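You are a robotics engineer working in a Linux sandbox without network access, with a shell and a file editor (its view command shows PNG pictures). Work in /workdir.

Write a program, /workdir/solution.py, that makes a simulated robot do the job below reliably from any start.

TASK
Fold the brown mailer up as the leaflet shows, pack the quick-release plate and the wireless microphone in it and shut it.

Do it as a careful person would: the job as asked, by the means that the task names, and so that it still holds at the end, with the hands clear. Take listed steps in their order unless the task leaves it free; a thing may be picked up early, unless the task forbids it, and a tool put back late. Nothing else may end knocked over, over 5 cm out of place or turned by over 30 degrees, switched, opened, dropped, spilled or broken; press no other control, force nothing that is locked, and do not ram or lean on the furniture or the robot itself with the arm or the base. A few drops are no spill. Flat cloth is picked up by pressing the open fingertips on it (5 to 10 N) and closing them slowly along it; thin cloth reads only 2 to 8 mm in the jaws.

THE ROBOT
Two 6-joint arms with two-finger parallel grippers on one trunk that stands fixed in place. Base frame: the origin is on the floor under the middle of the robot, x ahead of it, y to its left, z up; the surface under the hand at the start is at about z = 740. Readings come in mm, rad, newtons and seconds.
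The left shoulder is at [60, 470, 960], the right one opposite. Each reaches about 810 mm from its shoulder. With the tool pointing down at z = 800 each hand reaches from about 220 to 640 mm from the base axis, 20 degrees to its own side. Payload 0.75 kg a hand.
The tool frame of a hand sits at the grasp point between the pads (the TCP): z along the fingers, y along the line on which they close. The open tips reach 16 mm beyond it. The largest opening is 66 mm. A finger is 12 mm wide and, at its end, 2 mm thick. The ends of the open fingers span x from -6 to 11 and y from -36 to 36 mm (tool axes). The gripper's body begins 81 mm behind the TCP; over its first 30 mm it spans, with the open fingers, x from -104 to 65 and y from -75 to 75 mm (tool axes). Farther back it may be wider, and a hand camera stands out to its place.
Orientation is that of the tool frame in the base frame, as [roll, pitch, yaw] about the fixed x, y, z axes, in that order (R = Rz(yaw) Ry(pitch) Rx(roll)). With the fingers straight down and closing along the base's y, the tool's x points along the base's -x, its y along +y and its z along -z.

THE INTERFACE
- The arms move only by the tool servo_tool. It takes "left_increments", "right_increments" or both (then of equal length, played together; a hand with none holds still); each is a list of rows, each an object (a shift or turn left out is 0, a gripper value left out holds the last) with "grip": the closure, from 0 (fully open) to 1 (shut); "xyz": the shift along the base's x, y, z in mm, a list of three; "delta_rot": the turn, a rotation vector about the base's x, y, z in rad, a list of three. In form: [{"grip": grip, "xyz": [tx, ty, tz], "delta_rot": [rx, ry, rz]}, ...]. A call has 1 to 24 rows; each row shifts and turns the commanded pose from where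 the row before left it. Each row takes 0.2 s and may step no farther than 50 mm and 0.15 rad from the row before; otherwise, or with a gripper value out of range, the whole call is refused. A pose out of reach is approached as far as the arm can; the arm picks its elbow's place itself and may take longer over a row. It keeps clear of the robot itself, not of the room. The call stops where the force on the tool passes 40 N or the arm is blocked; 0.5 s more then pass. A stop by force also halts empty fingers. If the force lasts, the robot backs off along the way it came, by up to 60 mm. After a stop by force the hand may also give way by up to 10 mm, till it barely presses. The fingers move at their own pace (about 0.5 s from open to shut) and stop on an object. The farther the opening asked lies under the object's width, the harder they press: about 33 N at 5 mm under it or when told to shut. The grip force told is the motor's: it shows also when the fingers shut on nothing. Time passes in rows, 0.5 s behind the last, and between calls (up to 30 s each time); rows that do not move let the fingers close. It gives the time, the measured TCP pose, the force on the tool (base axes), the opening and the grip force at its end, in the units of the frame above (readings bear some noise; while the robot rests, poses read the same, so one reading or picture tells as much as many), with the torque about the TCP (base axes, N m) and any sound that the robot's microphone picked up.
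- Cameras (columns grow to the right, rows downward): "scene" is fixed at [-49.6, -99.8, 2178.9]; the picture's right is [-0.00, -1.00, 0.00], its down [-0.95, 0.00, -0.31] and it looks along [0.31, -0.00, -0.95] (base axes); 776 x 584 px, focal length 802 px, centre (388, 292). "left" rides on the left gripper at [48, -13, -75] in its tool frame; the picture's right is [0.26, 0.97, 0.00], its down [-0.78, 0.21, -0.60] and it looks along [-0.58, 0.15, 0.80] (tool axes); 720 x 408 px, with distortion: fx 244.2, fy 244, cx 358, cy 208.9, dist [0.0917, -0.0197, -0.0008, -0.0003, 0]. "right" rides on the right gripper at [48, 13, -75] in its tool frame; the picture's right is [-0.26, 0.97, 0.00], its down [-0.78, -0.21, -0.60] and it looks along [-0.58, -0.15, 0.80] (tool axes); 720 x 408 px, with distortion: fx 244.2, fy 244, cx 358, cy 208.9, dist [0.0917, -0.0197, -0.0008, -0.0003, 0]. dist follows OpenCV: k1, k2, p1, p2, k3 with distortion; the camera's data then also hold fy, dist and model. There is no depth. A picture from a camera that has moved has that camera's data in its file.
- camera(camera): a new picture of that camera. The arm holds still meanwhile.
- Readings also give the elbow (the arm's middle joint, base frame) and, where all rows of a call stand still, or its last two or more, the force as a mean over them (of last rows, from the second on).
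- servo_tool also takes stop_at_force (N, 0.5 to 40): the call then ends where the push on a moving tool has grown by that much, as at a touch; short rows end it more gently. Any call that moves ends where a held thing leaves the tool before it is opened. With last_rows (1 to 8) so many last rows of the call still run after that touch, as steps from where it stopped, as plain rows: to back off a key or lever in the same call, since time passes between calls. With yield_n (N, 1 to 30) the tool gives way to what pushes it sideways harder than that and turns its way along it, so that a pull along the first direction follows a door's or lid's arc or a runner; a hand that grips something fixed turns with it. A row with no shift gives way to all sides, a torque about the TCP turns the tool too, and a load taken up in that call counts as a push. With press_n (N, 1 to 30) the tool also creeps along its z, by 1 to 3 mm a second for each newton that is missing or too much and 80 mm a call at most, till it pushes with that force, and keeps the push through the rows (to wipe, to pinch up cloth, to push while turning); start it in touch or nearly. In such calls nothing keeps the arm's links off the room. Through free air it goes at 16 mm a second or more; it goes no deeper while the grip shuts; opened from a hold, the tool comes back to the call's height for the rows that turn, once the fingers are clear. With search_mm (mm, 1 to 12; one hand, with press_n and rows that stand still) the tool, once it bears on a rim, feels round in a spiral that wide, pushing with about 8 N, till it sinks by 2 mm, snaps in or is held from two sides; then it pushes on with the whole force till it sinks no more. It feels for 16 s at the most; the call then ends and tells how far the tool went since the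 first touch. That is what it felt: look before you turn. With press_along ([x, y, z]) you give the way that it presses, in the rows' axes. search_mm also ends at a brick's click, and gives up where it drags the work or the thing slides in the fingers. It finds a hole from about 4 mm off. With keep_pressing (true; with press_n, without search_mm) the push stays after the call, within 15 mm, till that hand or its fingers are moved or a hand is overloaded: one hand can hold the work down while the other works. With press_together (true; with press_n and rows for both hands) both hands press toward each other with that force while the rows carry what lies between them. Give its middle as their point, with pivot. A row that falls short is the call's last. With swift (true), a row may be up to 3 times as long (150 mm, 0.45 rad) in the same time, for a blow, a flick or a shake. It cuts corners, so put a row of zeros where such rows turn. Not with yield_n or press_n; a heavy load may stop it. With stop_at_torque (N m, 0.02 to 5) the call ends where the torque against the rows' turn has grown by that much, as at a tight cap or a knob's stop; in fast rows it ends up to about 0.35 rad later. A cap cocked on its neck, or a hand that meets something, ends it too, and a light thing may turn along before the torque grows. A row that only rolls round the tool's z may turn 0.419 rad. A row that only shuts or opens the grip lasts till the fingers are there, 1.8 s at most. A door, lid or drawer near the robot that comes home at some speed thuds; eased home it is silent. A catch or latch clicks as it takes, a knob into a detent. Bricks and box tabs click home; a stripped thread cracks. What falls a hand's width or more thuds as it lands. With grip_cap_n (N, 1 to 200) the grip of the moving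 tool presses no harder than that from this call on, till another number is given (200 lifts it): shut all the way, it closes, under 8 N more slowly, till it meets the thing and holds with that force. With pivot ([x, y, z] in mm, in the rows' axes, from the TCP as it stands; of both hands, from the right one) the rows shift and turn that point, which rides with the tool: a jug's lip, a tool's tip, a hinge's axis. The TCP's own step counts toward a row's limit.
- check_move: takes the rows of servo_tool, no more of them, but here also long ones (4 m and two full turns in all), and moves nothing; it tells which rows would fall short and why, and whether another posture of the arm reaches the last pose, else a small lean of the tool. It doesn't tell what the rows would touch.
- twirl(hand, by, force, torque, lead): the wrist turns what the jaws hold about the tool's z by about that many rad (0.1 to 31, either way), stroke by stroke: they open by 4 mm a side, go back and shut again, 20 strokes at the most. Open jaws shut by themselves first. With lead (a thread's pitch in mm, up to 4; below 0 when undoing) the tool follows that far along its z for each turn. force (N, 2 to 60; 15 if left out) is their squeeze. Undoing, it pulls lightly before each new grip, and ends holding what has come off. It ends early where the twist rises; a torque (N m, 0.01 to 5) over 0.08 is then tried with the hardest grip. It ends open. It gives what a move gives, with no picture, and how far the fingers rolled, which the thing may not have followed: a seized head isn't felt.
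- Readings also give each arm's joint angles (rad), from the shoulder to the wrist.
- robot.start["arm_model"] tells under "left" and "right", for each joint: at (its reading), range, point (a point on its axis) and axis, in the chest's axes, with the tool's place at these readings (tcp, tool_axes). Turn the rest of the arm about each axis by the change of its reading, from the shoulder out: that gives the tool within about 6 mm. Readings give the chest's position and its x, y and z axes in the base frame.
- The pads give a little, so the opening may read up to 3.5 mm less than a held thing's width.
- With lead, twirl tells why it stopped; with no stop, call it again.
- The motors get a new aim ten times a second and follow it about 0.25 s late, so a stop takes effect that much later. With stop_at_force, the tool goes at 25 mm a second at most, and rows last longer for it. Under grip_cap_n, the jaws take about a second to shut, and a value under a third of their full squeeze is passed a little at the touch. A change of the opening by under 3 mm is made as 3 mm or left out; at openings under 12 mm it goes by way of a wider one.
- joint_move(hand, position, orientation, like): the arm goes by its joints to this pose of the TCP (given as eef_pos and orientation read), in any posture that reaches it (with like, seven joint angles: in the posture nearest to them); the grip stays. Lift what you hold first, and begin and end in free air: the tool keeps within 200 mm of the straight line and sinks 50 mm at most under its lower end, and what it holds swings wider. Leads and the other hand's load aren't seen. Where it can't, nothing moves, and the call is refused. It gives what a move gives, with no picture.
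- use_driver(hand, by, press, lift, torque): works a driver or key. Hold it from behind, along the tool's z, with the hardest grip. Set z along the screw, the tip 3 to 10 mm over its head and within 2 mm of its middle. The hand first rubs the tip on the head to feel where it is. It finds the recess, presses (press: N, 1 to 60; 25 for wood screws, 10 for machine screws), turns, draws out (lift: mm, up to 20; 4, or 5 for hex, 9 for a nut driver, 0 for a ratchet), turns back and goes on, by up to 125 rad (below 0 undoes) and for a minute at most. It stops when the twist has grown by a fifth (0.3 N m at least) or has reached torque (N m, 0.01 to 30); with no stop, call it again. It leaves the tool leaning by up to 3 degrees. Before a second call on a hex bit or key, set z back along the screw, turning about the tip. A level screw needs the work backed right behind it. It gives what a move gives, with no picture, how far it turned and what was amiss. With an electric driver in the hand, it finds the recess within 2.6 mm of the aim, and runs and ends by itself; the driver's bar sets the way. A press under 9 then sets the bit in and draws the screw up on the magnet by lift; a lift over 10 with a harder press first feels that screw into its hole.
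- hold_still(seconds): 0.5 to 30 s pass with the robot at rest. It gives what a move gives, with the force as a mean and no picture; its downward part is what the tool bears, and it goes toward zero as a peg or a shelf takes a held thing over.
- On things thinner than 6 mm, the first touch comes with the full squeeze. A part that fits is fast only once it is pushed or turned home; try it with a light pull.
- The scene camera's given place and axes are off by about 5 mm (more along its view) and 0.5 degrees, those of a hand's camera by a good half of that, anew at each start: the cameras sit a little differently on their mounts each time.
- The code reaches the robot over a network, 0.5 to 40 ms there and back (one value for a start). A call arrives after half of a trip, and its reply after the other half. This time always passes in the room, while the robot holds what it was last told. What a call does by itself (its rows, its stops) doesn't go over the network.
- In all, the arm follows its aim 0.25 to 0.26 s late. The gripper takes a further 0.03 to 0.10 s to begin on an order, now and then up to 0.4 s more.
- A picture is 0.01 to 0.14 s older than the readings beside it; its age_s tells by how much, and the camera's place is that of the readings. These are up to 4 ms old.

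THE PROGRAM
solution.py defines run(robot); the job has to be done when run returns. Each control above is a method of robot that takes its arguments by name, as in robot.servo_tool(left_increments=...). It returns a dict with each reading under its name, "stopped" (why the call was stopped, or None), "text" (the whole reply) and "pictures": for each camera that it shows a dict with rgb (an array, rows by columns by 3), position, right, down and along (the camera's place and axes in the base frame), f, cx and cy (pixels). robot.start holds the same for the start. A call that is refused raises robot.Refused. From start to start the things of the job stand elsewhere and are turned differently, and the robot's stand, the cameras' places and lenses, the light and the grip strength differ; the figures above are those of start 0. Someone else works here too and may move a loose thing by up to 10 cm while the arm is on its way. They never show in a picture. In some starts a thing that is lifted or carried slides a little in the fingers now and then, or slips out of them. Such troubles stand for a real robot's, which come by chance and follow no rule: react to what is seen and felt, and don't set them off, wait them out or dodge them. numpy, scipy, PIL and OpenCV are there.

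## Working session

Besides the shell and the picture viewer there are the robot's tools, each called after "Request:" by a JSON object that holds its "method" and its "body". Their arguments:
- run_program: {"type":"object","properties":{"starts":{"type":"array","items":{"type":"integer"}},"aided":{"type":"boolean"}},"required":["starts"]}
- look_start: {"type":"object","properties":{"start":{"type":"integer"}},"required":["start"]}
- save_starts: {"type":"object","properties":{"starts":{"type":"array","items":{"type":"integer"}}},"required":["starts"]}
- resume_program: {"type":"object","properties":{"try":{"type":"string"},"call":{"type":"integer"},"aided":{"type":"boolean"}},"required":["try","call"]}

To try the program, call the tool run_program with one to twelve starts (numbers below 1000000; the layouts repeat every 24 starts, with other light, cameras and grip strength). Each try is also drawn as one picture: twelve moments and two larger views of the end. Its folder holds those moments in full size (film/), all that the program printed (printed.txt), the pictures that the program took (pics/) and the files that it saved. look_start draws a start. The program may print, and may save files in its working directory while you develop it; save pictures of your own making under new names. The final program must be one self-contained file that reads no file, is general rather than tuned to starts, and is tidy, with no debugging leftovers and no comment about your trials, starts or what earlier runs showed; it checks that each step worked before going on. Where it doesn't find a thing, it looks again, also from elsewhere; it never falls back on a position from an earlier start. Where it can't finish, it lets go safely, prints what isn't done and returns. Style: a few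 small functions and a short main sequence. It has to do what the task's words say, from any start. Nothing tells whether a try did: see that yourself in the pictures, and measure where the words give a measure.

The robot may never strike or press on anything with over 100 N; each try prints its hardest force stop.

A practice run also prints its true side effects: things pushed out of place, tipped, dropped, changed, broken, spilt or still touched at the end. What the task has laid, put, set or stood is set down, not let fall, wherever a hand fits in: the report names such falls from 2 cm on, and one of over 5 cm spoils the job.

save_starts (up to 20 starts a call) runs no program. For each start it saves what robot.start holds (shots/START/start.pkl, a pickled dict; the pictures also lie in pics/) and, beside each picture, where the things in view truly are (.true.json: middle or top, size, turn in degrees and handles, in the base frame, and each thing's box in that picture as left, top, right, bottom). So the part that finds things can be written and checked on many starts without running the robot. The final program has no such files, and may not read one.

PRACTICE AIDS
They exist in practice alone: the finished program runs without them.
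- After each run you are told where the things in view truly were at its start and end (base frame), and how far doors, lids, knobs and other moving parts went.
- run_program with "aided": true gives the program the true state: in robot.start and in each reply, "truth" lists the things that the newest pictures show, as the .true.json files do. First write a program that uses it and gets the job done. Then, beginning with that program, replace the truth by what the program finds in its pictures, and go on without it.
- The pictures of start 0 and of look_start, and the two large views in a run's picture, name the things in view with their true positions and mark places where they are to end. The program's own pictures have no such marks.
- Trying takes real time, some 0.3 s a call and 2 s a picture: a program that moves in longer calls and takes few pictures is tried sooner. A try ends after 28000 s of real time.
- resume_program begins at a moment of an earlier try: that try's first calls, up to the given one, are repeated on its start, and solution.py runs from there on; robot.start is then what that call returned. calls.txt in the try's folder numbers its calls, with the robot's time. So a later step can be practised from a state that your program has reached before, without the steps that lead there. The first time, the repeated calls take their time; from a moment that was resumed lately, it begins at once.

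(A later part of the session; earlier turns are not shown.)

```bash
cd /workdir; sed -n 400,710p src/e_steps.py; cat src/f_main.py; cat mk.sh; cat dev/hook.py
```

```text
    rig.rest(hand)


def roll_first_side(rig, box, hand):
    """Rolls up a side while the other hand holds the floor, and then the ears across the box."""
    helper, fresh = other(hand), not box.folds[hand + " top"]
    if fresh:
        hold_floor(rig, box, helper, 15)
        raise_side(rig, box, hand)
        free_floor(rig, box, helper, 15)
    clamp_ears(rig, box, helper)
    (roll_over if fresh else roll_again)(rig, box, hand)
    seat_tabs(rig, box, hand)
    free_ears(rig, box, helper)
    rig.rest(hand)


def roll_second_side(rig, box, hand):
    """Rolls up a side while the other hand holds the box by the locked one."""
    helper, fresh = other(hand), not box.folds[hand + " top"]
    hold_sides(rig, box, helper)
    rig.move(box.paths(helper, on_rim(14, 0, 10, 0)))
    if fresh:
        raise_side(rig, box, hand)
        box.pose[1] += rig.offset(helper)[1]
    (roll_over if fresh else roll_again)(rig, box, hand)
    seat_tabs(rig, box, hand)
    free_sides(rig, box, helper)


def lock_side(rig, box, hand):
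    """Rolls up one side until it stands, and its tabs have clicked or go no farther however often they are pressed."""
    shapes = [{hand + " outer": outer, hand + " top": top, hand + " inner": inner}
              for outer, top, inner in ((90, 80, 100), (50, 42, 63), (45, 0, 40), (0, 0, 22))]
    shapes[0].update({"front": 89, "back": 88, hand + " front ear": 90, hand + " back ear": 90})
    roll = roll_second_side if box.folds[other(hand) + " top"] else roll_first_side
    rig.heard, stood = "", 0
    for _ in range(6):
        attempt(rig, seat_again if stood else roll, box, hand)
        stands = look(rig, box, {hand + " outer": 90}, shapes[:1] if clicked(rig) else shapes) < 15
        stood = stands * (stood + 1)
        if stood >= (1 if clicked(rig) else 3):
            return
    raise Snag("the side does not lock")


# ---------------------------------------------------------------- the items

def over(z, lean, gap, u=0):
    """A grasp across an item's width, with the hand's camera toward its v."""
    return Aim((u, -4, z), leaning(*lean) @ turn(Z, 180), gap)


def parking_spot(hand):
    return np.array([400, 430 * SIDE[hand], SIDE[hand] - np.pi / 2])


def draw_near(rig, hand, item):
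    """Presses the fingertips on an item and slides it toward the parking spot."""
    def at(v, z, press=0):
        return Aim((0, v, z), leaning(0, 42 + v / 4), 16, 0, -press * (Z - Y * v / 180))
    x, y, _ = item.pose - parking_spot(hand)
    paths = item.paths(hand, at(-80, 80), at(0, 40), at(0, 20), at(0, 20, 8), at(-90, 20, 8), at(-90, 24), at(-90, 80),
                       pose=(*item.pose[:2], np.arctan2(-x, y)))
    rig.enter(paths)
    rig.move(paths, step=8)
    rig.rest(hand)


def grasp_lean(rig, hand, item):
    """Turns the item's frame the way that suits the wrist and returns the least lean, if any, that brings it within reach."""
    def reach(lean):
        pose = item.paths(hand, over(5, lean, JAWS))[hand][0]
        return np.linalg.norm(pose.place - WRIST * pose.axes[:, 2] - rig.arms[hand].points[1])
    easiest = SIDE[hand] * 1.83 - np.pi / 2
    item.pose[2] = easiest + wrap(item.pose[2] - easiest, np.pi)
    leans = [lean for lean in product(range(-15, 16, 3), range(-32, 41, 6)) if reach(lean) < 580]
    return min(leans, key=lambda lean: 3 * abs(lean[0]) + abs(lean[1] - 4), default=None)


def hemmed_in(box, item):
    """Whether the walls or the lid leave the hand no room over the item."""
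    x, y, z = (box.points() - [*item.pose[:2], TABLE + 3]).T
    return np.any(np.hypot(x, y) < np.minimum(1.3 * z, 135))


def confirm(views, item, doubt, least):
    fit(views, item, doubt, doubt / 80)
    if agreement(views[-1], item) < least:
        item.misses.append(item.pose.copy())
        raise Snag(item.name + " is not where it should be")


def peer(rig, hand, item, lean):
    """Looks at an item from both sides and from close by, and leaves the open hand over it."""
    above, close, grasp = item.paths(hand, *(over(z, lean, JAWS) for z in (105, 60, 5)))[hand]
    aside = 45 * unit(np.cross(Z, grasp.place - rig.arms[hand].points[1]))
    spots = [above._replace(place=above.place + aside), above._replace(place=above.place - aside), close]
    rig.enter({hand: spots + [grasp]})
    views = []
    for spot in spots:
        rig.move({hand: [spot]}, step=30)
        views.append(View(rig, hand))
    confirm(views, item, 8, 0.62)


def holds(rig, hand):
    return rig.reply[hand + "_finger_force"] > 4 and 41 < rig.width(hand) < 54


def carry(rig, hand, paths, step):
    rig.move(paths, step)
    if not holds(rig, hand):
        raise Snag("the item is not in the fingers")


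def pick_up(rig, box, hand, item):
    """Takes an item just off the table and turns it, well clear of the box. Returns the lean of the grasp."""
    lean = grasp_lean(rig, hand, item)
    if lean is None or hemmed_in(box, item):
        draw_near(rig, hand, item)
        raise Snag(item.name + " lay where it could not be grasped")
    peer(rig, hand, item, lean)
    rig.move(item.paths(hand, over(45, lean, JAWS), over(5, lean, JAWS)), step=16)
    if rig.offset(hand)[2] > 6:
        raise Snag("a finger has landed on " + item.name)
    carry(rig, hand, item.paths(hand, *(over(z, lean, 33) for z in (5, 5, 5, 19))), 12)
    (x, y, yaw), lean = parking_spot(hand), (0, lean[1])
    for item.pose[:] in ((x, 0.75 * y, item.pose[2]), (x, 0.75 * y, yaw)):
        carry(rig, hand, item.paths(hand, over(19, lean, 33)), 20)
    return lean


def set_down(rig, hand, item, lean):
    item.pose[:] = parking_spot(hand)
    carry(rig, hand, item.paths(hand, *(over(z, lean, 33) for z in (19, 5, 5))), 16)
    rig.move(item.paths(hand, *(over(z, lean, JAWS) for z in (5, 5, 70))))
    rig.rest(hand)


def park(rig, box, hand, item):
    set_down(rig, hand, item, pick_up(rig, box, hand, item))


def lay_in(rig, box, hand, item):
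    """Carries an item over the wall and lets go of it on the floor of the box, on the hand's side."""
    def at(*stages, gap=33):
        return box.paths(hand, *(over(z, lean, gap, u) for u, z in stages))
    if np.linalg.norm((item.pose - parking_spot(hand))[:2]) > 60:
        park(rig, box, hand, item)
    lean = pick_up(rig, box, hand, item)
    try:
        carry(rig, hand, at((240, 19), (190, 95), (34, 95)), 30)
        carry(rig, hand, at((34, 30), (34, 8), (34, 8)), 12)
        if rig.offset(hand)[2] > 8:
            raise Snag(item.name + " catches on the box")
    except Snag:
        if holds(rig, hand):
            carry(rig, hand, at((abs(rig.arms[hand].goal.place[1] - box.pose[1]), 95), (190, 95), (240, 19)), 30)
            set_down(rig, hand, item, lean)
        raise
    rig.move(at((34, 8), (34, 8), (34, 90), gap=rig.width(hand) + 6), step=20)
    item.pose[:] = *placed(box.pose, (-34 * SIDE[hand], 0)), box.pose[2]


def pack(rig, box, hand, item):
    """Lays an item in the box, unless it has slipped into it already, and sees that it lies there."""
    aside, above = over(130, (0, 4), JAWS, 200), over(100, (0, 4), JAWS, 34)
    if np.all(np.abs((item.pose - box.pose)[:2]) < (55, 85)):
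        rig.enter(box.paths(hand, aside, above))
    else:
        square(rig, box, SPOTS["packing"], 4.5, slide_box)
        lay_in(rig, box, hand, item)
    rig.move(box.paths(hand, above, above))
    view = View(rig, hand)
    rig.move(box.paths(hand, aside), step=25)
    rig.rest(hand)
    confirm([view], item, 5, 0.5)


def shift_item(rig, box, action, items, hand):
    """Parks or packs the hand's item. Whenever it gets away, looks for it anywhere but where it was missed twice."""
    item = items[hand]
    for _ in range(8):
        if attempt(rig, action, box, hand, item):
            return
        missed = [a for a, b in combinations(item.misses, 2) if np.linalg.norm((a - b)[:2]) < 30]
        locate(tour(rig, SURVEY), item, [items[other(hand)].pose, *missed])
        if action is pack:
            look(rig, box, {})
    raise Snag(item.name + " keeps getting away")


# ---------------------------------------------------------------- the lid

def upward(angle):
    """The direction along a lid that leans this far forward from upright."""
    return cos(angle) * Z - sin(angle) * Y


def on_lid(box, u, along, forward=0):
    """A point on the lid, were it tipped forward by so much more, and the lid's lean from upright."""
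    back = box.folds["back"]
    lean = back + box.folds["lid"] - 90 + forward
    return np.array([u, 61.5 + 63 * cos(back), 1.5 + 63 * sin(back)]) + along * upward(lean), lean


def bend_flaps(rig, box, hands, pinch, start, angle, rest):
    """Pinches flaps that stand at `start`, bends them to `angle` and lets them go at `rest`."""
    start *= start > 12
    bend = [pinch(a, 0, 4) for a in np.linspace(start, angle, 8)[1:]]
    rig.enter(box.paths(hands, backed(pinch(start, 30), 90), pinch(start), *bend))
    rig.move(box.paths(hands, pinch(start, 30)), step=16)
    rig.pinch(box.paths(hands, pinch(start)))
    rig.move(box.paths(hands, *bend))
    rig.move(box.paths(hands, *map(pinch, np.linspace(angle, rest + 5, 4)[1:]), pinch(rest, 24), backed(pinch(rest, 24), 70)))
    rig.rest(hands)


def fold_tuck(rig, box):
    """Pinches the tuck flap from the side and bends it forward past square."""
    def pinch(angle, gap=0, press=0):
        hinge, lean = on_lid(box, 35, 119.8, press)
        along = upward(lean + angle)
        return Aim(hinge + 22 * along, tool_axes(-cos(62) * along - sin(62) * X, -upward(lean + angle + 90)), gap, 0, -press * Z)
    bend_flaps(rig, box, "right", pinch, box.folds["tuck"], 112, 54)


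def fold_wings(rig, box):
    """Pinches the lid's wings and bends them forward."""
    def pinch(angle, gap=0, _=0):
        hinge, lean = on_lid(box, 87.2, 78)
        along, face = cos(angle) * X + sin(angle) * upward(lean + 90), cos(angle) * upward(lean + 90) - sin(angle) * X
        return Aim(hinge + 14 * along, tool_axes(-along, face), gap)
    hands = [hand for hand in HANDS if box.folds[hand + " wing"] < 33]
    bend_flaps(rig, box, hands, pinch, min(box.folds[hand + " wing"] for hand in HANDS), 88, 45)


def lower_lid(rig, box):
    """Straddles the lid's edges, pushes the wings in and leads them into the box, drawing the box nearer meanwhile."""
    def astride(lid, u, ahead, gap, slant, down=0, fore=0):
        front = upward(lid + 90)
        tip = np.array([87.2 + u, 62, 64.5]) + 85 * upward(lid) + ahead * front
        return Aim(tip, tool_axes(sin(slant) * front - cos(slant) * X, cos(slant) * front + sin(slant) * X), gap, 1, fore * front - down * upward(lid))

    def go(*stages, **pace):
        rig.move(box.paths(HANDS, *(astride(*stage) for stage in stages)), **pace)
    rig.enter(box.paths(HANDS, astride(0, 110, 50, 38, 0), astride(0, -8, 29, 33, 12), astride(60, -7, 28, 33, 22)))
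    go((0, 75, 14, 38, 5), (0, 36, 16, 38, 8), step=20)
    go((0, 24, 22, 38, 8), (0, 12, 28, 36, 10), (0, 0, 30, 35, 10), (0, -8, 29, 33, 12, 3), step=6, squeeze=4)
    go((10, -8, 29, 33, 14, 7, 3), (25, -8, 29, 33, 17, 6, 4), step=6)
    start = box.pose[0]
    for part, stage in ((0.3, (40, -8, 29, 33, 20, 2, 4)), (0.6, (50, -8, 29, 33, 20, 1, 4)), (1, (60, -7, 28, 33, 22, 0, 4))):
        box.pose[0] = blend(start, SHUTTING_X, part)
        go(stage, step=6)
    go((60, 5, 27, 33, 24, 0, 4), step=4)
    go((60, 30, 22, 33, 24), (50, 70, 10, 33, 24))
    rig.rest()
    box.pose[0] -= 10


def lead_tuck(rig, box):
    """With the left hand behind the box, leads the tuck flap in behind the front wall."""
    def stop(off, u=0, push=0):
        return Aim((u, 69 + off, 38 + u / 2), turn(Y, 52) @ tool_axes(-Z, X) @ turn(Y, -20), 36, 0, -push * Y)

    def on_tuck(lid, tuck, push=0, down=0, off=0, along=36):
        tip = np.array([0, 62, 64.5]) + 119.8 * upward(lid) + along * upward(lid + tuck) + (2 + off) * upward(lid + tuck - 90)
        return Aim(tip, turn(X, 40) @ tool_axes(-Z, Y), 42, -1, push * upward(lid + tuck + 90) + down * upward(lid + tuck))

    def both(left, right):
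        return {**box.paths("left", *left), **box.paths("right", *right)}
    lid, tuck = box.folds["lid"], box.folds["tuck"]
    rig.enter(both([stop(25, 130), stop(0)], [on_tuck(lid, tuck, off=50), on_tuck(lid, tuck), on_tuck(60, 112)]))
    rig.move(both([stop(15), stop(0)], [on_tuck(lid, tuck, off=20), on_tuck(lid, tuck, off=8)]), step=16)
    rig.move(both([stop(0, push=push) for push in (0, 0, 1, 2)],
                  [on_tuck(lid, tuck), on_tuck(44, 75, 2), on_tuck(50, 95, 4), on_tuck(56, 112, 5, 1)]), step=5)
    rig.move(both([stop(0, push=2)] * 3, [on_tuck(62, 112, 5, 3), on_tuck(69, 109, 5, 5, along=34), on_tuck(73, 105, 3, 6, along=30)]), step=4)
    rig.move(both([stop(0), stop(25)], [backed(on_tuck(73, 105, along=30), distance) for distance in (12, 60)]), step=8)
    rig.move(both([stop(25, 130)], [on_top(60, off=30)]), step=20)
    rig.rest("left")


def on_top(lid, press=0, off=0):
    return Aim(np.array([0, 62, 66 + off]) + 98 * upward(lid), turn(X, 30) @ tool_axes(-Z, Y), 0, 0, -press * Z)


def press_lid(rig, box):
    """Leads the tuck flap in, unless it is in already, and presses the lid home."""
    if box.folds["lid"] < 65 or box.folds["tuck"] < 80:
        lead_tuck(rig, box)
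    else:
        rig.enter(box.paths("right", on_top(60, off=30), on_top(90)))
    rig.move(box.paths("right", on_top(68), on_top(80, 10), on_top(90, 14), on_top(91, 18)), step=5)
    rig.move(box.paths("right", on_top(90), on_top(90, off=80)), step=10)
    rig.rest("right")


def shut_lid(rig, box):
    """Only the tuck flap inside the box keeps the lid level, so a level lid is a shut one."""
    for _ in range(3):
        attempt(rig, press_lid, box)
        if look(rig, box, {"lid": 91}, ({"tuck": 88}, {"lid": 35, "tuck": 53})) < 5:
            return
    raise Snag("the lid does not stay shut")


# ---------------------------------------------------------------- the job

def steps(items):
    """The job as rows of what is to be done, the function that does it and its further arguments."""
    return [("find the things", survey, items),
            *((f"set {items[hand].name} aside", shift_item, park, items, hand) for hand in HANDS),
            ("lay the blank straight", line_up),
            *((f"raise the {wall} wall", raise_wall, wall) for wall in ("back", "front")),
            *((f"fold in the {hand} ears", fold, partial(fold_ears, hand=hand), {f"{hand} {wall} ear": 85 for wall in WALLS})
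              for hand in ("right", "left")),
            ("lift the inner walls", fold, pry_inner_walls, both_sides("inner", 22)),
            *((f"roll up and lock the {hand} side", lock_side, hand) for hand in ("right", "left")),
            *((f"pack {items[hand].name}", shift_item, pack, items, hand) for hand in HANDS),
            ("fold the tuck flap", fold, fold_tuck, {"tuck": 53}),
            ("fold the lid's wings", fold, fold_wings, both_sides("wing", 42)),
            ("lead the wings into the box", fold, lower_lid, {"lid": 34, **both_sides("wing", 86)}),
            ("shut the lid", shut_lid)]


def run(robot):
    rig, (box, items) = Rig(robot), make_things()
    todo = steps(items)
    try:
        while todo:
            _, step, *arguments = todo[0]
            step(rig, box, *arguments)
            todo.pop(0)
    except (Snag, robot.Refused) as trouble:
        rig.withdraw()
        print(f"Stopped: {trouble}. Not done: {'; '.join(row[0] for row in todo)}.")
    else:
        print("The mailer is folded, packed and shut.")
# usage: mk.sh STOP [CK] [WATCH steps]
(cat src/[a-f]_*.py dev/tru.py $VAR dev/hook.py; echo "FALLBACK=${FB:-True}; STOP='$1'; CK='$2'; WATCH='$3'.split()") > solution.py; python3 -c "import solution"
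import pickle,copy,traceback,time
class Spy:
    def __init__(s,robot): s.robot=robot; s.n=0; s.start=robot.start; s.Refused=robot.Refused; s.T={}; s.pic=0; s.t=0
    def __getattr__(s,k):
        def g(**a):
            s.n+=1; r=getattr(s.robot,k)(**a); s.t=r.get('time',s.t)
            if k=='camera': s.T.update({t['name']:t for t in r.get('truth',[])}); s.pic+=1
            else: s.T={}if k=='servo_tool' else s.T
            if r.get('stopped') or r.get('heard'): log('   !',s.n,(r.get('stopped') or '')[:70],r.get('heard') or '')
            return r
        return g
LOG=open('log.txt','w'); REC=[]; TOUCH=[]; ST=dict(G=np.zeros(3),step='')
def log(*a): print(*a,file=LOG,flush=True)
def state(rig): return dict(errors={h:a.errors.copy() for h,a in rig.arms.items()},rise={h:a.rise for h,a in rig.arms.items()},post=rig.post.errors.copy(),certainty=rig.certainty)
_View=View
class View(_View):
    def __init__(s,rig,camera):
        super().__init__(rig,camera); s.rec=dict(camera=camera,q={h:a.q for h,a in rig.arms.items()},pic=rig.robot.pic)
def record(kind,views,thing,**k):
    REC.append(dict(kind=kind,step=ST['step'],views=[v.rec for v in views],name=thing.name,pose=thing.pose.copy(),folds=dict(thing.folds),T=dict(RIG.robot.T),G=ST['G'].copy(),**state(RIG),**k)); pickle.dump(REC,open('rec.pkl','wb'))
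_track=track
def track(views,box,*a,**k):
    record('track',views,box,args=copy.deepcopy(a)); r=_track(views,box,*a,**k); ST['sh']=ST.get('sh','')+' %.2f'%r; return r
_look=look
def look(rig,box,*a):
    try: return _look(rig,box,*a)
    finally: tell(box)
def tell(box):
    r=ST.pop('sh',''); T=RIG.robot.T; p=true_pose(T) if T else None
    if p is None: log('  look'+r,box.pose.round(2),fstr(box.folds)); return
    F=true_folds(T); g=gauged(ST['G'],p); b=T.get('brown mailer',{})
    log('  look'+r,'at (%.0f %.0f %.1f)'%(*p[:2],np.degrees(p[2])),'tilt%s'%b['tilt'] if b.get('tilt') else '','err',perr(box.pose,g),fstr(F,box.folds))
    if FALLBACK:
        if np.abs([*(box.pose-g)[:2],150*wrap((box.pose-g)[2])]).max()>(4 if ST.get('cal') else 10): box.pose[:]=g; log('   pose from truth')
        for n,v in F.items():
            if abs(box.folds[n]-v)>8: box.folds[n]=v
_calibrate=calibrate
def calibrate(rig,views,blank):
    record('cal',views,blank); t=time.process_time(); r=_calibrate(rig,views,blank); p=true_pose(rig.robot.T) if rig.robot.T else None
    if p is not None: ST['G']=gauge(blank.pose,p)
    ST['cal']=len(views)>15; log('  cal',len(r),'/',len(views),'gauge',perr(ST['G'],NONE),'%.0fs'%(time.process_time()-t)); return r
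def item_err(item):
    t=RIG.robot.T.get(item.name[4:].replace('micro','wireless micro'))
    return 'at %s err '%t['centre']+perr(item.pose,gauged(ST['G'],np.r_[t['centre'][:2],np.radians(t['yaw'])]),np.pi) if t else ''
_locate=locate
def locate(views,item,*a):
    record('locate',views,item,args=copy.deepcopy(a)); r=_locate(views,item,*a); log('  locate',item.name[4:9],item_err(item)); item_fallback(item); return r
def item_fallback(item):
    t=RIG.robot.T.get(item.name[4:].replace('micro','wireless micro'))
    if t and FALLBACK:
        p=gauged(ST['G'],np.r_[t['centre'][:2],np.radians(t['yaw'])])
        if np.linalg.norm((p-item.pose)[:2])>8: item.pose[:2]=p[:2]; item.pose[2]+=wrap(p[2]-item.pose[2],np.pi); log('   item from truth')
_fit=fit
def fit(views,thing,*a):
    if sys._getframe(1).f_code.co_name=='confirm': record(sys._getframe(2).f_code.co_name,views,thing)
    return _fit(views,thing,*a)
_agreement=agreement
def agreement(view,item):
    r=_agreement(view,item); ST.setdefault('ag',[]).append('%.2f'%r); return r
def logged(f):
    def g(rig,*a):
        try: return f(rig,*a)
        finally:
            item=[x for x in a if isinstance(x,Thing)][-1]; ag=ST.pop('ag',[])
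            if ag: log('  '+f.__name__,*ag,item_err(item))
    g.__name__=f.__name__; return g
peer=logged(peer); pack=logged(pack)
_attempt=attempt
def attempt(rig,action,*a):
    def g(rig,*a):
        try: return action(rig,*a)
        except Snag as e: log('  SNAG',getattr(action,'__name__','')  ,str(e)[:90]); raise
    return _attempt(rig,g,*a)
_touch=Rig.touch
def touch(s,paths):
    b={h:s.arms[h].rise for h in paths}; _touch(s,paths); TOUCH.append((ST['step'],{h:(s.reading(h),paths[h][-1].place[2]) for h in paths})); pickle.dump(TOUCH,open('touch.pkl','wb')); log('   touch',*['%.1f(%+.1f)'%(s.arms[h].rise,s.arms[h].rise-b[h]) for h in paths])
Rig.touch=touch
def who(n):
    f=sys._getframe(n)
    return (f.f_back if f.f_code.co_name in('go','carry') else f).f_code.co_name
_move=Rig.move
def move(s,paths,*a,depth=1,**k):
    if depth==1 and 'split' in WATCH and who(2) in WATCH:
        for poses in zip(*paths.values()): move(s,{h:[p] for h,p in zip(paths,poses)},*a,depth=2,**k)
        return
    try: return _move(s,paths,*a,**k)
    finally:
        w=who(depth+1)
        if w not in('enter','rest','touch','peer'):
            extra=''
            if ST['step'] in WATCH or w in WATCH:
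                r=s.robot.camera(camera='scene'); T=s.robot.T; b=T.get('brown mailer',{}); extra=f"{b.get('centre')} {b.get('yaw')} {b.get('tilt') or ''} "+fstr(true_folds(T))
            log('    .',s.robot.n,w,*[f"{h[0]}{np.round(s.offset(h)).astype(int).tolist()}{'w%.1f'%s.width(h) if abs(s.width(h)-s.arms[h].goal.gap)>1 or w=='pinch' else ''}".replace(' ','') for h in paths],extra)
import sys
Rig.move=move
def run(robot):
    global RIG
    box,items=make_things(); spy=Spy(robot); first=0
    if CK:
        def gap(c):
            n=pickle.load(open('/workdir/runs/'+c,'rb'))['n']; L=[l.split() for l in open('/workdir/runs/'+c.split('/')[0]+'/log.txt') if l[0] in '#E']
            return min(abs(float(l[-1])-robot.start['time']) for l in L if int(l[-3])==n)
        ck=min(CK.split(','),key=gap); log('from',ck,gap(ck)); D=pickle.load(open('/workdir/runs/'+ck,'rb')); spy.start=D['start']; RIG=rig=Rig(spy); rig.reply=robot.start; spy.n=D['n']; ST.update(D['ST']); first=D['i']+1; rig.certainty=D['certainty']; rig.post.errors=D['post']
        for h,a in rig.arms.items(): a.__dict__.update(D['arms'][h]); a.goal=Pose(*a.goal)
        for t,(p,f) in zip([box,*items.values()],D['things']): t.pose[:]=p; t.folds.update(f)
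    else: RIG=rig=Rig(spy)
    start=dict(spy.start,pictures={c:dict(p,rgb=None) for c,p in spy.start['pictures'].items()}); pickle.dump(start,open('start.pkl','wb'))
    for i,(name,(_,step,*args)) in enumerate(zip('survey parkL parkR line back front earsR earsL inner lockR lockL packL packR tuck wings lower shut'.split(),steps(items))):
        if i<first: continue
        ST['step']=name; log('#',name,'call',spy.n,'t',spy.t)
        try: step(rig,box,*args)
        except Exception as e: log('FAIL',name,traceback.format_exc() if not isinstance(e,Snag) else e); print('FAIL',name,str(e)[:80]); rig.withdraw(); spy.camera(camera='scene'); log(fstr(true_folds(spy.T))); return
        pickle.dump(dict(start=start,n=spy.n,i=i,ST=ST,certainty=rig.certainty,post=rig.post.errors,arms={h:dict(a.__dict__,goal=tuple(a.goal)) for h,a in rig.arms.items()},things=[(t.pose,t.folds) for t in [box,*items.values()]]),open(name+'.pkl','wb'))
        if name in STOP.split(): break
    log('END call',spy.n,'t',spy.t)
```

View /workdir/runs/081_start184/film.png

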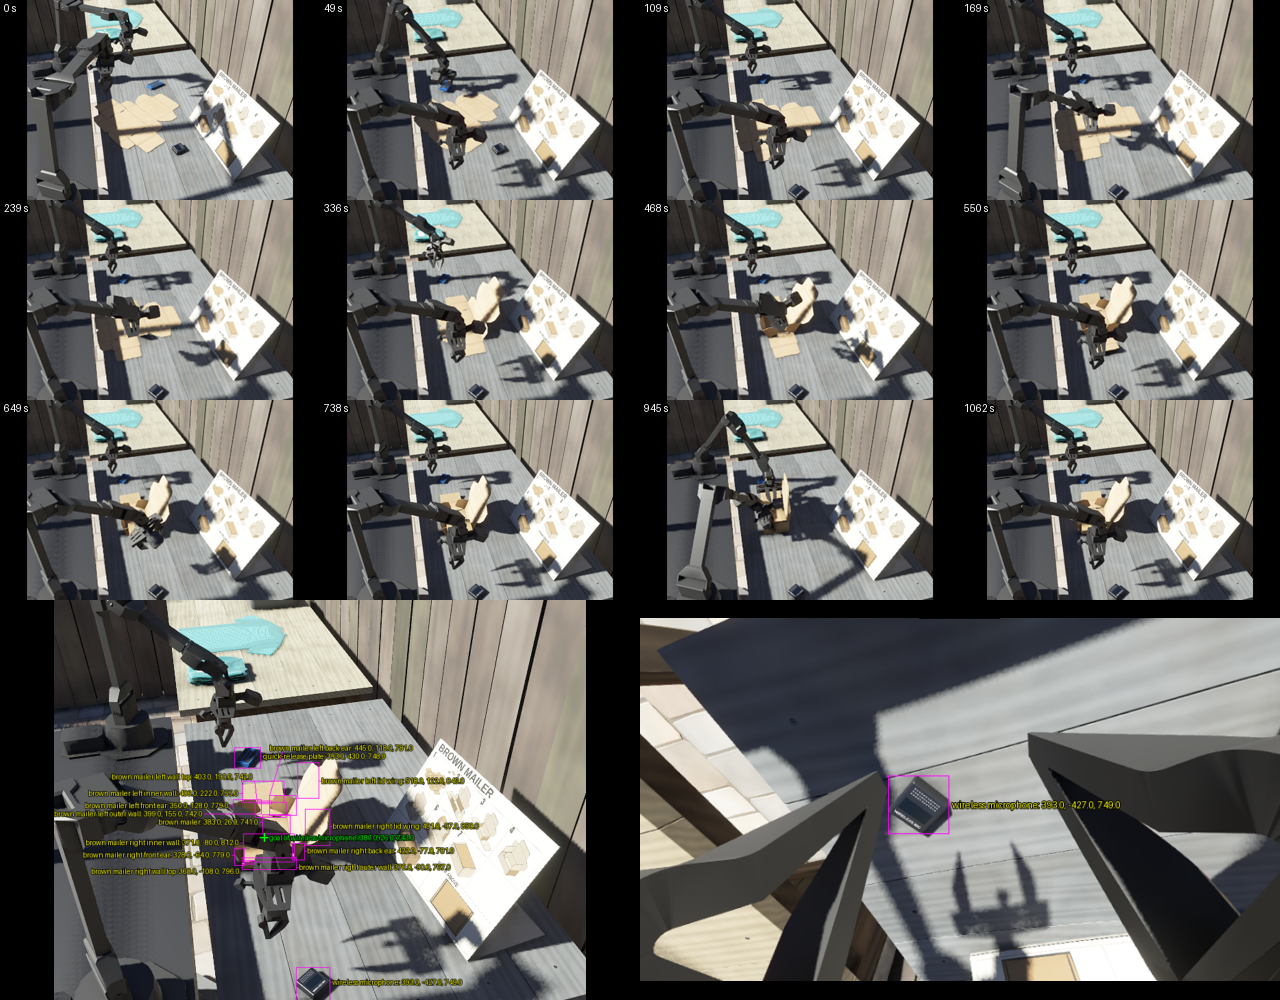

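```bash
cd /workdir; ls runs/081_start184 | head -30; ls runs/081_start184/pics | wc -l; cat runs/081_start184/printed.txt; sed -n 1,5p runs/081_start184/calls.txt; cat dev/var_roll.py; cat dev/tru.py; ls dev; cat rolls.py
```

```text
calls.txt
film
film.png
pics
printed.txt
solution.py
266
Stopped: the side does not lock. Not done: roll up and lock the right side; roll up and lock the left side; pack the quick-release plate; pack the microphone; fold the tuck flap; fold the lid's wings; lead the wings into the box; shut the lid.
1 2.4 s servo_tool
2 4.0 s joint_move
3 4.0 s camera
4 5.6 s joint_move
5 5.6 s camera
def lock_side(rig,box,hand):
    attempt(rig,roll_first_side,box,hand)
def roll_over(rig, box, hand):
    def go(*stages, aim=on_side, **pace):
        rig.move(box.paths(hand, *starmap(aim, stages)), **pace)
    def shot():
        v=[View(rig,hand),View(rig,other(hand)),View(rig,'scene')]; record('roll',v,box); log('   pic',rig.robot.pic-2,fstr(true_folds(rig.robot.T)),'F',rig.reply.get(hand+'_ft_force'))
    go((75, 40, 33), (55, 30, 33), (35, 24, 33), (35, 24, 9), aim=under)
    go((47, 24, 9), (60, 26, 9, 2), (75, 29, 9, 3), (90, 33, 9, 4), aim=under, step=6)
    shot()
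    go((94, 79, 15, 0, 4, 205), (94, 79, 15, 44, 4, 205), step=6, squeeze=4)
    shot()
    go((90, 77, 15, 44, 15, 215), step=2.5)
    shot()
    go((85, 73, 12, 44, 22, 226), step=2.5)
    shot()
    go((80, 68, 8, 44, 18, 232), step=5)
    shot()
    go((72, 58, 4, 40, 11, 245), step=5)
    shot()
    go(*TURNING_DOWN, step=5)
TN={'front':'front wall','back':'back wall','lid':'lid','tuck':'tuck flap'}; SH={'front':'F','back':'B','lid':'L','tuck':'T'}
for _h in HANDS:
    for _a,_b,_c in (('front ear','front ear','fe'),('back ear','back ear','be'),('wing','lid wing','w'),('outer','outer wall','o'),('top','wall top','t'),('inner','inner wall','i')): TN[f'{_h} {_a}']=f'{_h} {_b}'; SH[f'{_h} {_a}']=_h[0]+_c
def true_folds(T): return {n:T['brown mailer '+m]['now'] for n,m in TN.items() if 'brown mailer '+m in T}
def true_pose(T):
    piv={'back wall':(0,61.5),'front wall':(0,-61.5),'left outer wall':(-98.2,0),'right outer wall':(98.2,0)}; A=[];B=[]; F=true_folds(T)
    for k,v in piv.items():
        if 'brown mailer '+k in T: A.append(complex(*v)); B.append(complex(*T['brown mailer '+k]['pivot'][:2]))
    for h,s in SIDE.items():
        if abs(F.get(h+' outer',9))<1:
            for k,u in (('wall top',161.3),('inner wall',168)):
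                if f'brown mailer {h} {k}' in T: A.append(-s*u); B.append(complex(*T[f'brown mailer {h} {k}']['pivot'][:2]))
    if 'brown mailer' in T: A.append(0); B.append(complex(*T['brown mailer']['centre'][:2]))
    if len(A)<2: return None
    A=np.array(A);B=np.array(B); r=np.sum((B-B.mean())*np.conj(A-A.mean())); r/=abs(r); c=B.mean()-r*A.mean()
    return np.array([c.real,c.imag,np.angle(r)])
def gauged(G,p): return np.r_[rotation(G[2]*Z)[:2,:2]@(p[:2]-[350,0])+[350,0]+G[:2],p[2]+G[2]]
def gauge(est,p):
    a=wrap(est[2]-p[2]); return np.r_[est[:2]-gauged(np.r_[0,0,a],p)[:2],a]
def perr(a,b,per=2*np.pi): return '[%.1f %.1f %.1f]'%(*(a-b)[:2],np.degrees(wrap((a-b)[2],per)))
def fstr(F,est=None): return ' '.join(f"{SH[n]}{v:.0f}"+(f"({est[n]:.0f})" if est and abs(est[n]-v)>3.5 else '') for n,v in F.items() if abs(v)>.5 or est and abs(est[n])>3.5)
base.py
cal.py
cam.py
ctl.py
dbg.py
e.py
e_back.py
e_front.py
fit.py
flat.py
hook.py
kin.py
leaf.json
lib.py
model.py
old_walls.py
par13.py
shape.py
src_v2
steps.py
steps_v1.py
tru.py
var.py
var_roll.py
import sys,re,glob
for d in sorted(glob.glob(f'runs/{sys.argv[1]}_start*')):
    L=open(d+'/log.txt').read().split('\n'); i=0
    for i,l in enumerate(L):
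        if 'variant' not in l: continue
        h=l.split()[1][0]; out=[]; j=i+1
        while 'roll_over' in L[j] or '!' in L[j]:
            g=lambda k:(re.search(r' %s%s(-?\d+)'%(h,k),L[j]) or [0,'0'])[1]
            out.append(f"{g('o')}/{g('t')}/{g('i')}"); j+=1
        s=[]
        while 'seat_tabs' in L[j] or '!' in L[j] or 'SNAG' in L[j]:
            s.append('C' if 'click' in L[j] else 'X' if 'seat' not in L[j] else L[j].split('seat_tabs')[1].strip()[1:]); j+=1
        print(d[-2:],h,l.split()[2],' '.join(out[int(sys.argv[2]):]),'|',' '.join(s))
```

```bash
cd /workdir; ls -t *.py | head -30; cat dev/lib.py; for s in 91 135; do grep -n -A45 '# lockR' runs/078_start$s/log.txt | cut -c1-190; done
```

```text
solution.py
t36.py
t35.py
mock5.py
t34.py
t33.py
t32.py
t31.py
t30.py
mock4.py
mock2.py
smoke.py
t29.py
t28.py
t27.py
t26.py
t25.py
t24.py
t23.py
t22.py
t21.py
t20.py
rolls.py
mkvar.py
ed.py
t19.py
t18.py
t17.py
design3.py
mock3.py
import pickle,sys,time,glob,os
exec(''.join(open(f).read() for f in sorted(glob.glob('/workdir/src/[a-d]_*.py'))))
np.set_printoptions(suppress=True,precision=1,linewidth=170)
sys.path.insert(0,'/workdir/dev'); from flat import blankpose
class Fake:
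    def __init__(s,start): s.start=start
    def camera(s,camera): return dict(pictures={camera:s.next})
def views_of(rig,log):
    out=[]
    for L in log:
        rig.robot.next=L['picture']
        for h,q in L['q'].items(): rig.arms[h].q=q
        out.append(View(rig,L['camera'])); out[-1].name=L['camera']
    return out
def draw(view,things,scale=1):
    im=cv2.resize(view.picture['rgb'][...,::-1],None,fx=scale,fy=scale,interpolation=cv2.INTER_CUBIC)
    for t in things:
        e=view.edges(t,2)
        for p,s in zip(e.pixels,e.strength.max(1) if len(e.pixels) else []): cv2.circle(im,tuple(np.int32(((p+.5)*scale-.5)*16).tolist()),16,(0,200,0) if s>.08 else (0,0,255),-1,shift=4)
    return im
def sheet(ims,cols,path,size=None):
    size=size or ims[0].shape[1::-1]; ims=[cv2.resize(i,size,interpolation=cv2.INTER_AREA) for i in ims]; ims+=[ims[0]*0]*(-len(ims)%cols)
    cv2.imwrite(path,np.vstack([np.hstack(ims[i:i+cols]) for i in range(0,len(ims),cols)]))
def things():
    b,i=make_things(); return b,i['left'],i['right']
exec(open('/workdir/dev/tru.py').read()); import cam
class Run:
    def __init__(s,name):
        s.name=name; s.dir=d='/workdir/runs/'+name; s.rec=pickle.load(open(d+'/rec.pkl','rb')); s.start=pickle.load(open(d+'/start.pkl','rb')); s.files=[f for f in sorted(glob.glob(d+'/pics/*.png'),key=lambda f:int(f.split('/')[-1].split('_')[0])) if '/000_' not in f]
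    def load(s,r):
        """rig, views, thing (as before the fit), true pose in the gauge, true folds"""
        if isinstance(r,int): r=s.rec[r]
        rig=Rig(Fake(s.start)); rig.post.errors=r['post'].copy(); rig.certainty=r['certainty']
        for h,a in rig.arms.items(): a.errors=r['errors'][h].copy(); a.rise=r['rise'][h]
        V=views_of(rig,[dict(v,picture=cam.load(s.files[v['pic']-1])) for v in r['views']]); th=[t for t in things() if t.name==r['name']][0]; th.pose[:]=r['pose']; th.folds.update(r['folds']); T=r['T']
        if 'mailer' in th.name: p=true_pose(T)
        else: t=T.get(th.name[4:].replace('micro','wireless micro')); p=t and np.r_[t['centre'][:2],np.radians(t['yaw'])]
        return rig,V,th,None if p is None else gauged(r['G'],p),true_folds(T)
    def of(s,*kinds): return [r for r in s.rec if r['kind'] in kinds]
def crop(view,thing,size=60,scale=3,dots=True):
    im=draw(view,[thing] if dots else [],scale); c=np.int32(view.project(np.r_[thing.pose[:2],749][None])[0]*scale); s=size*scale
    return cv2.getRectSubPix(im,(2*s,2*s),(float(c[0]),float(c[1])))
103:# lockR call 417 t 631.8
104-    . 420 hold_floor l[-4,1,3] 
105-    . 423 raise_side r[-2,-10,-3] 
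106-    . 425 raise_side r[-3,1,-2] 
107-    . 426 free_floor l[0,-1,0] 
108-    . 430 clamp_ears l[-2,0,1] 
109-    . 431 clamp_ears l[0,-1,-1]w6.0 
110-    . 432 roll_over r[-3,-2,1] 
111-    . 433 roll_over r[-3,1,-2] 
112-   pic 116 F84 B80 L-1 lfe93 lbe89 lw1 lt1 li25 rfe89 rbe89 ro88 rt1 ri22 F [-9.0, -8.5, 5.1]
113-    . 437 roll_over r[-2,2,-3] 
114-   pic 119 F84 B81 L-1 lfe99 lbe95 lw1 lo1 li25 rfe90 rbe90 ro90 rt3 ri23 F [8.7, 9.6, -3.9]
115-    . 441 roll_over r[-6,10,-1] 
116-   pic 122 F85 B82 L-1 lfe110 lbe104 lw1 lo1 rfe105 rbe98 ro91 rt6 ri24 F [-7.7, -13.7, 3.2]
117-    . 445 roll_over r[-5,11,1] 
118-   pic 125 F85 B82 L-1 lfe110 lbe104 lw1 lo1 rfe121 rbe106 ro92 rt28 ri32 F [-4.4, -15.6, 9.4]
119-    . 449 roll_over r[-5,10,2] 
120-   pic 128 F85 B83 L-1 lfe110 lbe104 lw1 lo1 rfe119 rbe106 ro92 rt67 ri30 F [-5.9, -14.3, 11.6]
121-    . 453 roll_over r[-3,9,8] 
122-   pic 131 F85 B83 L-1 lfe110 lbe104 lw1 lo1 rfe111 rbe102 ro92 rt74 ri29 F [-8.4, -13.4, 15.8]
123-    . 457 roll_over r[-1,5,2] 
124-    . 459 close_side r[-1,8,3]w8.6 [399.0, 18.0, 742.0] -93.0  F85 B83 L-1 lfe101 lbe95 rfe90 rbe90 ro90 rt69 ri111
125-    . 460 seat_tabs r[-2,8,11]w8.6 
126-    . 461 seat_tabs r[-2,8,8]w8.6 
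127-    . 463 close_side r[-1,5,2]w8.4 [399.0, 15.0, 741.0] -94.0  F85 B83 L-1 lfe98 lbe92 rfe90 rbe90 ro90 rt68 ri112
128-    . 464 seat_tabs r[-1,5,8]w9.1 
129-    . 465 seat_tabs r[-1,6,5]w8.4 
130-    . 466 seat_tabs r[0,1,-4] 
131-    . 468 seat_tabs r[2,-1,-3] 
132-    . 469 free_ears l[-3,1,-6] 
133-END call 471 t 717.8
100:# lockR call 398 t 617.1
101-    . 401 hold_floor l[-3,2,1] 
102-    . 404 raise_side r[1,-10,-3] 
103-   ! 405 stopped in row 4 (left hand): the force on the tool passed its limit a 
104-    . 405 raise_side r[0,0,0] 
105-  SNAG roll_first_side stopped in row 4 (left hand): the force on the tool passed its limit at 40 N (the readings
106-    . 406 withdraw l[3,-4,8] 
107-    . 408 withdraw r[-2,-2,-2] 
108-END call 409 t 641.4
```

```bash
cd /workdir; for s in 184 186; do awk '{print $2,$4,$5,$6,$7,$8,$9,$10}' runs/081_start$s/calls.txt | grep -v 'camera\|joint_move' | tail -150 | awk '{printf "%s ",$1} END{print ""}'; done; grep -n -A60 '# lockR' runs/080_start170/log.txt | cut -c1-170
```

```text
432.9 434.2 438.6 440.9 443.4 448.0 450.4 452.0 454.1 456.4 458.8 477.3 480.1 483.3 484.7 489.0 491.3 493.9 498.2 500.6 502.1 504.2 506.6 508.9 527.1 528.8 530.2 531.7 534.0 537.2 538.9 557.3 560.1 563.5 565.2 570.8 571.9 574.2 576.4 580.8 583.1 586.6 589.7 593.2 597.5 599.0 602.9 615.4 616.9 618.0 621.5 623.1 624.2 627.9 633.3 634.6 636.7 638.6 641.0 669.6 671.7 675.3 679.2 684.6 686.1 689.3 691.0 692.1 705.0 706.6 707.7 710.8 716.2 717.5 719.6 721.5 723.9 749.4 751.5 755.0 759.4 764.7 766.2 778.6 780.1 781.2 784.7 786.2 787.4 790.3 795.6 797.0 799.1 801.4 803.7 827.2 829.4 832.8 836.7 842.1 843.6 851.2 852.8 853.9 866.8 868.5 869.6 872.4 877.8 879.1 881.2 883.1 885.5 910.7 912.8 916.2 920.2 926.1 927.6 930.4 943.6 945.1 946.2 949.8 951.3 952.5 955.4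 960.8 962.1 964.2 966.1 969.0 996.0 998.2 1001.1 1004.5 1010.5 1012.0 1015.1 1016.6 1017.8 1030.7 1032.2 1033.3 1036.7 1042.0 1043.3 1045.4 1047.4 1049.9 
537.7 539.0 540.6 542.9 546.1 547.8 566.2 569.0 572.5 574.2 579.5 580.7 583.0 585.1 590.0 592.2 595.1 598.3 601.8 606.0 607.5 610.8 613.6 615.1 616.2 619.8 621.3 622.4 625.4 630.8 632.2 634.3 636.2 638.6 677.3 679.0 691.4 692.9 694.0 702.4 703.9 705.0 708.0 713.3 714.7 717.0 750.4 752.2 764.5 766.0 767.7 776.0 777.5 778.7 781.8 787.3 788.6 791.1 823.1 824.9 826.9 827.9 831.5 833.2 838.6 839.7 842.9 846.4 850.6 852.3 855.6 868.0 869.6 870.7 874.2 875.8 876.9 880.1 885.5 886.9 890.2 892.9 918.0 919.8 921.7 922.6 926.3 931.6 933.4 936.7 938.2 939.4 943.0 944.5 945.6 948.6 951.9 954.5 975.9 977.7 980.3 981.2 985.0 990.9 992.4 1000.1 1001.6 1002.7 1005.7 1009.0 1012.0 1033.2 1034.9 1036.9 1037.8 1041.5 1046.8 1048.3 1051.7 1053.2 1054.3 1057.5 1060.8 1063.4 1084.5 1086.2 1088.6 1089.5 1093.2 1098.7 1100.4 1104.0 1106.2 1107.3 1110.5 1113.6 1116.2 1137.7 1139.4 1141.4 1142.3 1146.0 1151.5 1153.3 1156.3 1157.9 1159.0 1161.9 1165.5 1168.0 
89:# lockR call 340 t 520.1
90-    . 343 hold_floor l[-2,-2,3] 
91-    . 346 raise_side r[-1,-2,-1] 
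92-    . 348 raise_side r[-1,1,-1] 
93-    . 349 free_floor l[-1,-2,1] 
94-    . 353 clamp_ears l[-4,-2,2] 
95-    . 354 clamp_ears l[-2,1,-1]w6.6 
96-    . 355 roll_over r[-1,-1,-1] 
97-    . 356 roll_over r[-3,1,-1] 
98-    . 357 roll_over r[-1,4,4] 
99-    . 358 roll_over r[-10,14,-3] 
100-    . 359 roll_over r[-1,2,0] 
101-    . 360 close_side r[3,2,4]w8.5 
102-    . 361 seat_tabs r[3,1,12]w8.5 
103-    . 362 seat_tabs r[3,2,9]w8.3 
104-   ! 363  click, click
105-    . 363 close_side r[0,1,1]w8.7 
106-    . 364 seat_tabs r[0,1,10]w8.7 
107-    . 365 seat_tabs r[0,1,6]w8.5 
108-    . 366 seat_tabs r[0,-2,-1] 
109-    . 367 free_ears l[-1,1,-3] 
110-  look 0.50 at (391 1 -89.1)  err [0.7 1.1 -0.1] F89 B89 L-1 lfe86 lbe84 lt1 li21 rfe90 rbe90 ro90 rt80 ri100
111-# lockL call 380 t 605.8
112-    . 383 straddle r[-2,-1,-2] 
113-    . 384 pinch r[-2,-1,-3]w8.2 
114-    . 385 roll_second_side r[-2,-1,-1]w8.2 
115-    . 388 raise_side l[-1,0,-1] 
116-    . 390 raise_side l[-1,-1,-2] 
117-    . 391 roll_over l[0,1,-2] 
118-    . 392 roll_over l[-1,-1,-3] 
119-    . 393 roll_over l[0,-2,0] 
120-    . 394 roll_over l[-9,-15,-4] 
121-    . 395 roll_over l[-1,-1,-2] 
122-    . 396 close_side l[2,-3,2]w8.8 
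123-   ! 397  click, click
124-    . 397 seat_tabs l[2,-3,10]w8.8 
125-    . 398 seat_tabs l[2,-3,6]w8.3 
126-    . 399 seat_tabs l[1,0,0] 
127-    . 400 free_sides r[-1,1,1] 
128-  look 0.47 at (392 2 -89.3)  err [0.5 0.3 -0.3] F89 B89 L-1 lfe90 lbe90 lo90 lt80 li99 rfe90 rbe90 ro90 rt81 ri99(92)
129-# packL call 412 t 679.5
130-  CASE (None, 125, None)
131-  peer 0.93 at [393.0, 431.0, 748.0] err [0.0 -0.4 0.4]
132-    . 421 pick_up l[0,1,0] 
133-    . 422 pick_up l[-4,2,-4]w49.3 
134-    . 423 pick_up l[-2,1,-2]w49.3 
135-    . 424 pick_up l[-2,0,-2]w49.3 
136-    . 425 lay_in l[-1,1,-4]w49.3 
137-    . 426 lay_in l[-3,0,1]w49.3 
138-    . 427 lay_in l[-1,-2,1] 
139-    . 428 pack l[-2,-3,1] 
140-    . 430 pack l[-1,0,-1] 
141-  pack 0.93 
142-# packR call 431 t 707.0
143-  peer 0.88 at [394.0, -432.0, 749.0] err [2.9 1.9 1.2]
144-    . 440 pick_up r[-1,1,0] 
145-    . 441 pick_up r[-5,-1,-3]w44.9 
146-    . 442 pick_up r[-2,0,-2]w44.9 
147-    . 443 pick_up r[-1,1,-2]w44.9 
148-    . 444 lay_in r[-1,0,-2]w44.9 
149-    . 445 lay_in r[0,0,-2] 
```

```bash
cd /workdir; ls runs/081_start186/pics | grep png | awk -F_ '$1>=400 && $1<=560' | tr '\n' ' '; echo; ls runs/081_start184/pics | grep png | awk -F_ '$1>=330 && $1<=520' | tr '\n' ' '; echo; cat t24.py | head -40; grep -l "'roll'" t*.py
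```

```text
433_left.png 435_left.png 438_right.png 440_right.png 442_scene.png 458_left.png 460_left.png 463_right.png 465_right.png 468_scene.png 484_left.png 486_left.png 489_right.png 491_right.png 493_scene.png 523_left.png 525_left.png 528_right.png 530_right.png 532_scene.png 553_left.png 555_left.png 558_right.png 560_right.png 
341_left.png 343_left.png 347_right.png 349_right.png 351_scene.png 369_left.png 371_left.png 374_right.png 376_right.png 378_scene.png 389_left.png 391_left.png 394_right.png 396_right.png 399_scene.png 434_left.png 436_left.png 440_right.png 442_right.png 444_scene.png 468_left.png 470_left.png 473_right.png 475_right.png 477_scene.png 500_left.png 502_left.png 505_right.png 507_right.png 509_scene.png 
from t22 import *
def feature(views,z,cell,disc,clip,lo=(20,-650),hi=(860,650)):
    grid=np.stack(np.meshgrid(np.arange(lo[0],hi[0],cell),np.arange(lo[1],hi[1],cell),z),axis=-1)[:,:,0]; P=grid.reshape(-1,3); out=[]
    for v in views:
        L=v.read(v.project(P).reshape(*grid.shape[:2],2)).mean(2); g=grid[::3,::3]; shown=(v.shows(g.reshape(-1,3))&(unit(g.reshape(-1,3)-v.pose()[0])[:,2]<-.35)).reshape(g.shape[:2])
        out.append((L,cv2.resize(np.uint8(shown),L.shape[::-1],interpolation=cv2.INTER_NEAREST)))
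    return grid,out
def job(n):
    r,rig,V,th,p,F=load(n); grid,out=feature(V,758.,2.,0,0); pickle.dump((grid.astype(np.float32),[(L.astype(np.float16),m) for L,m in out],p),open(f'/tmp/f_{n}.pkl','wb'))
if __name__=='__main__': Pool(2).map(job,names(),1)
t31.py
t32.py
```

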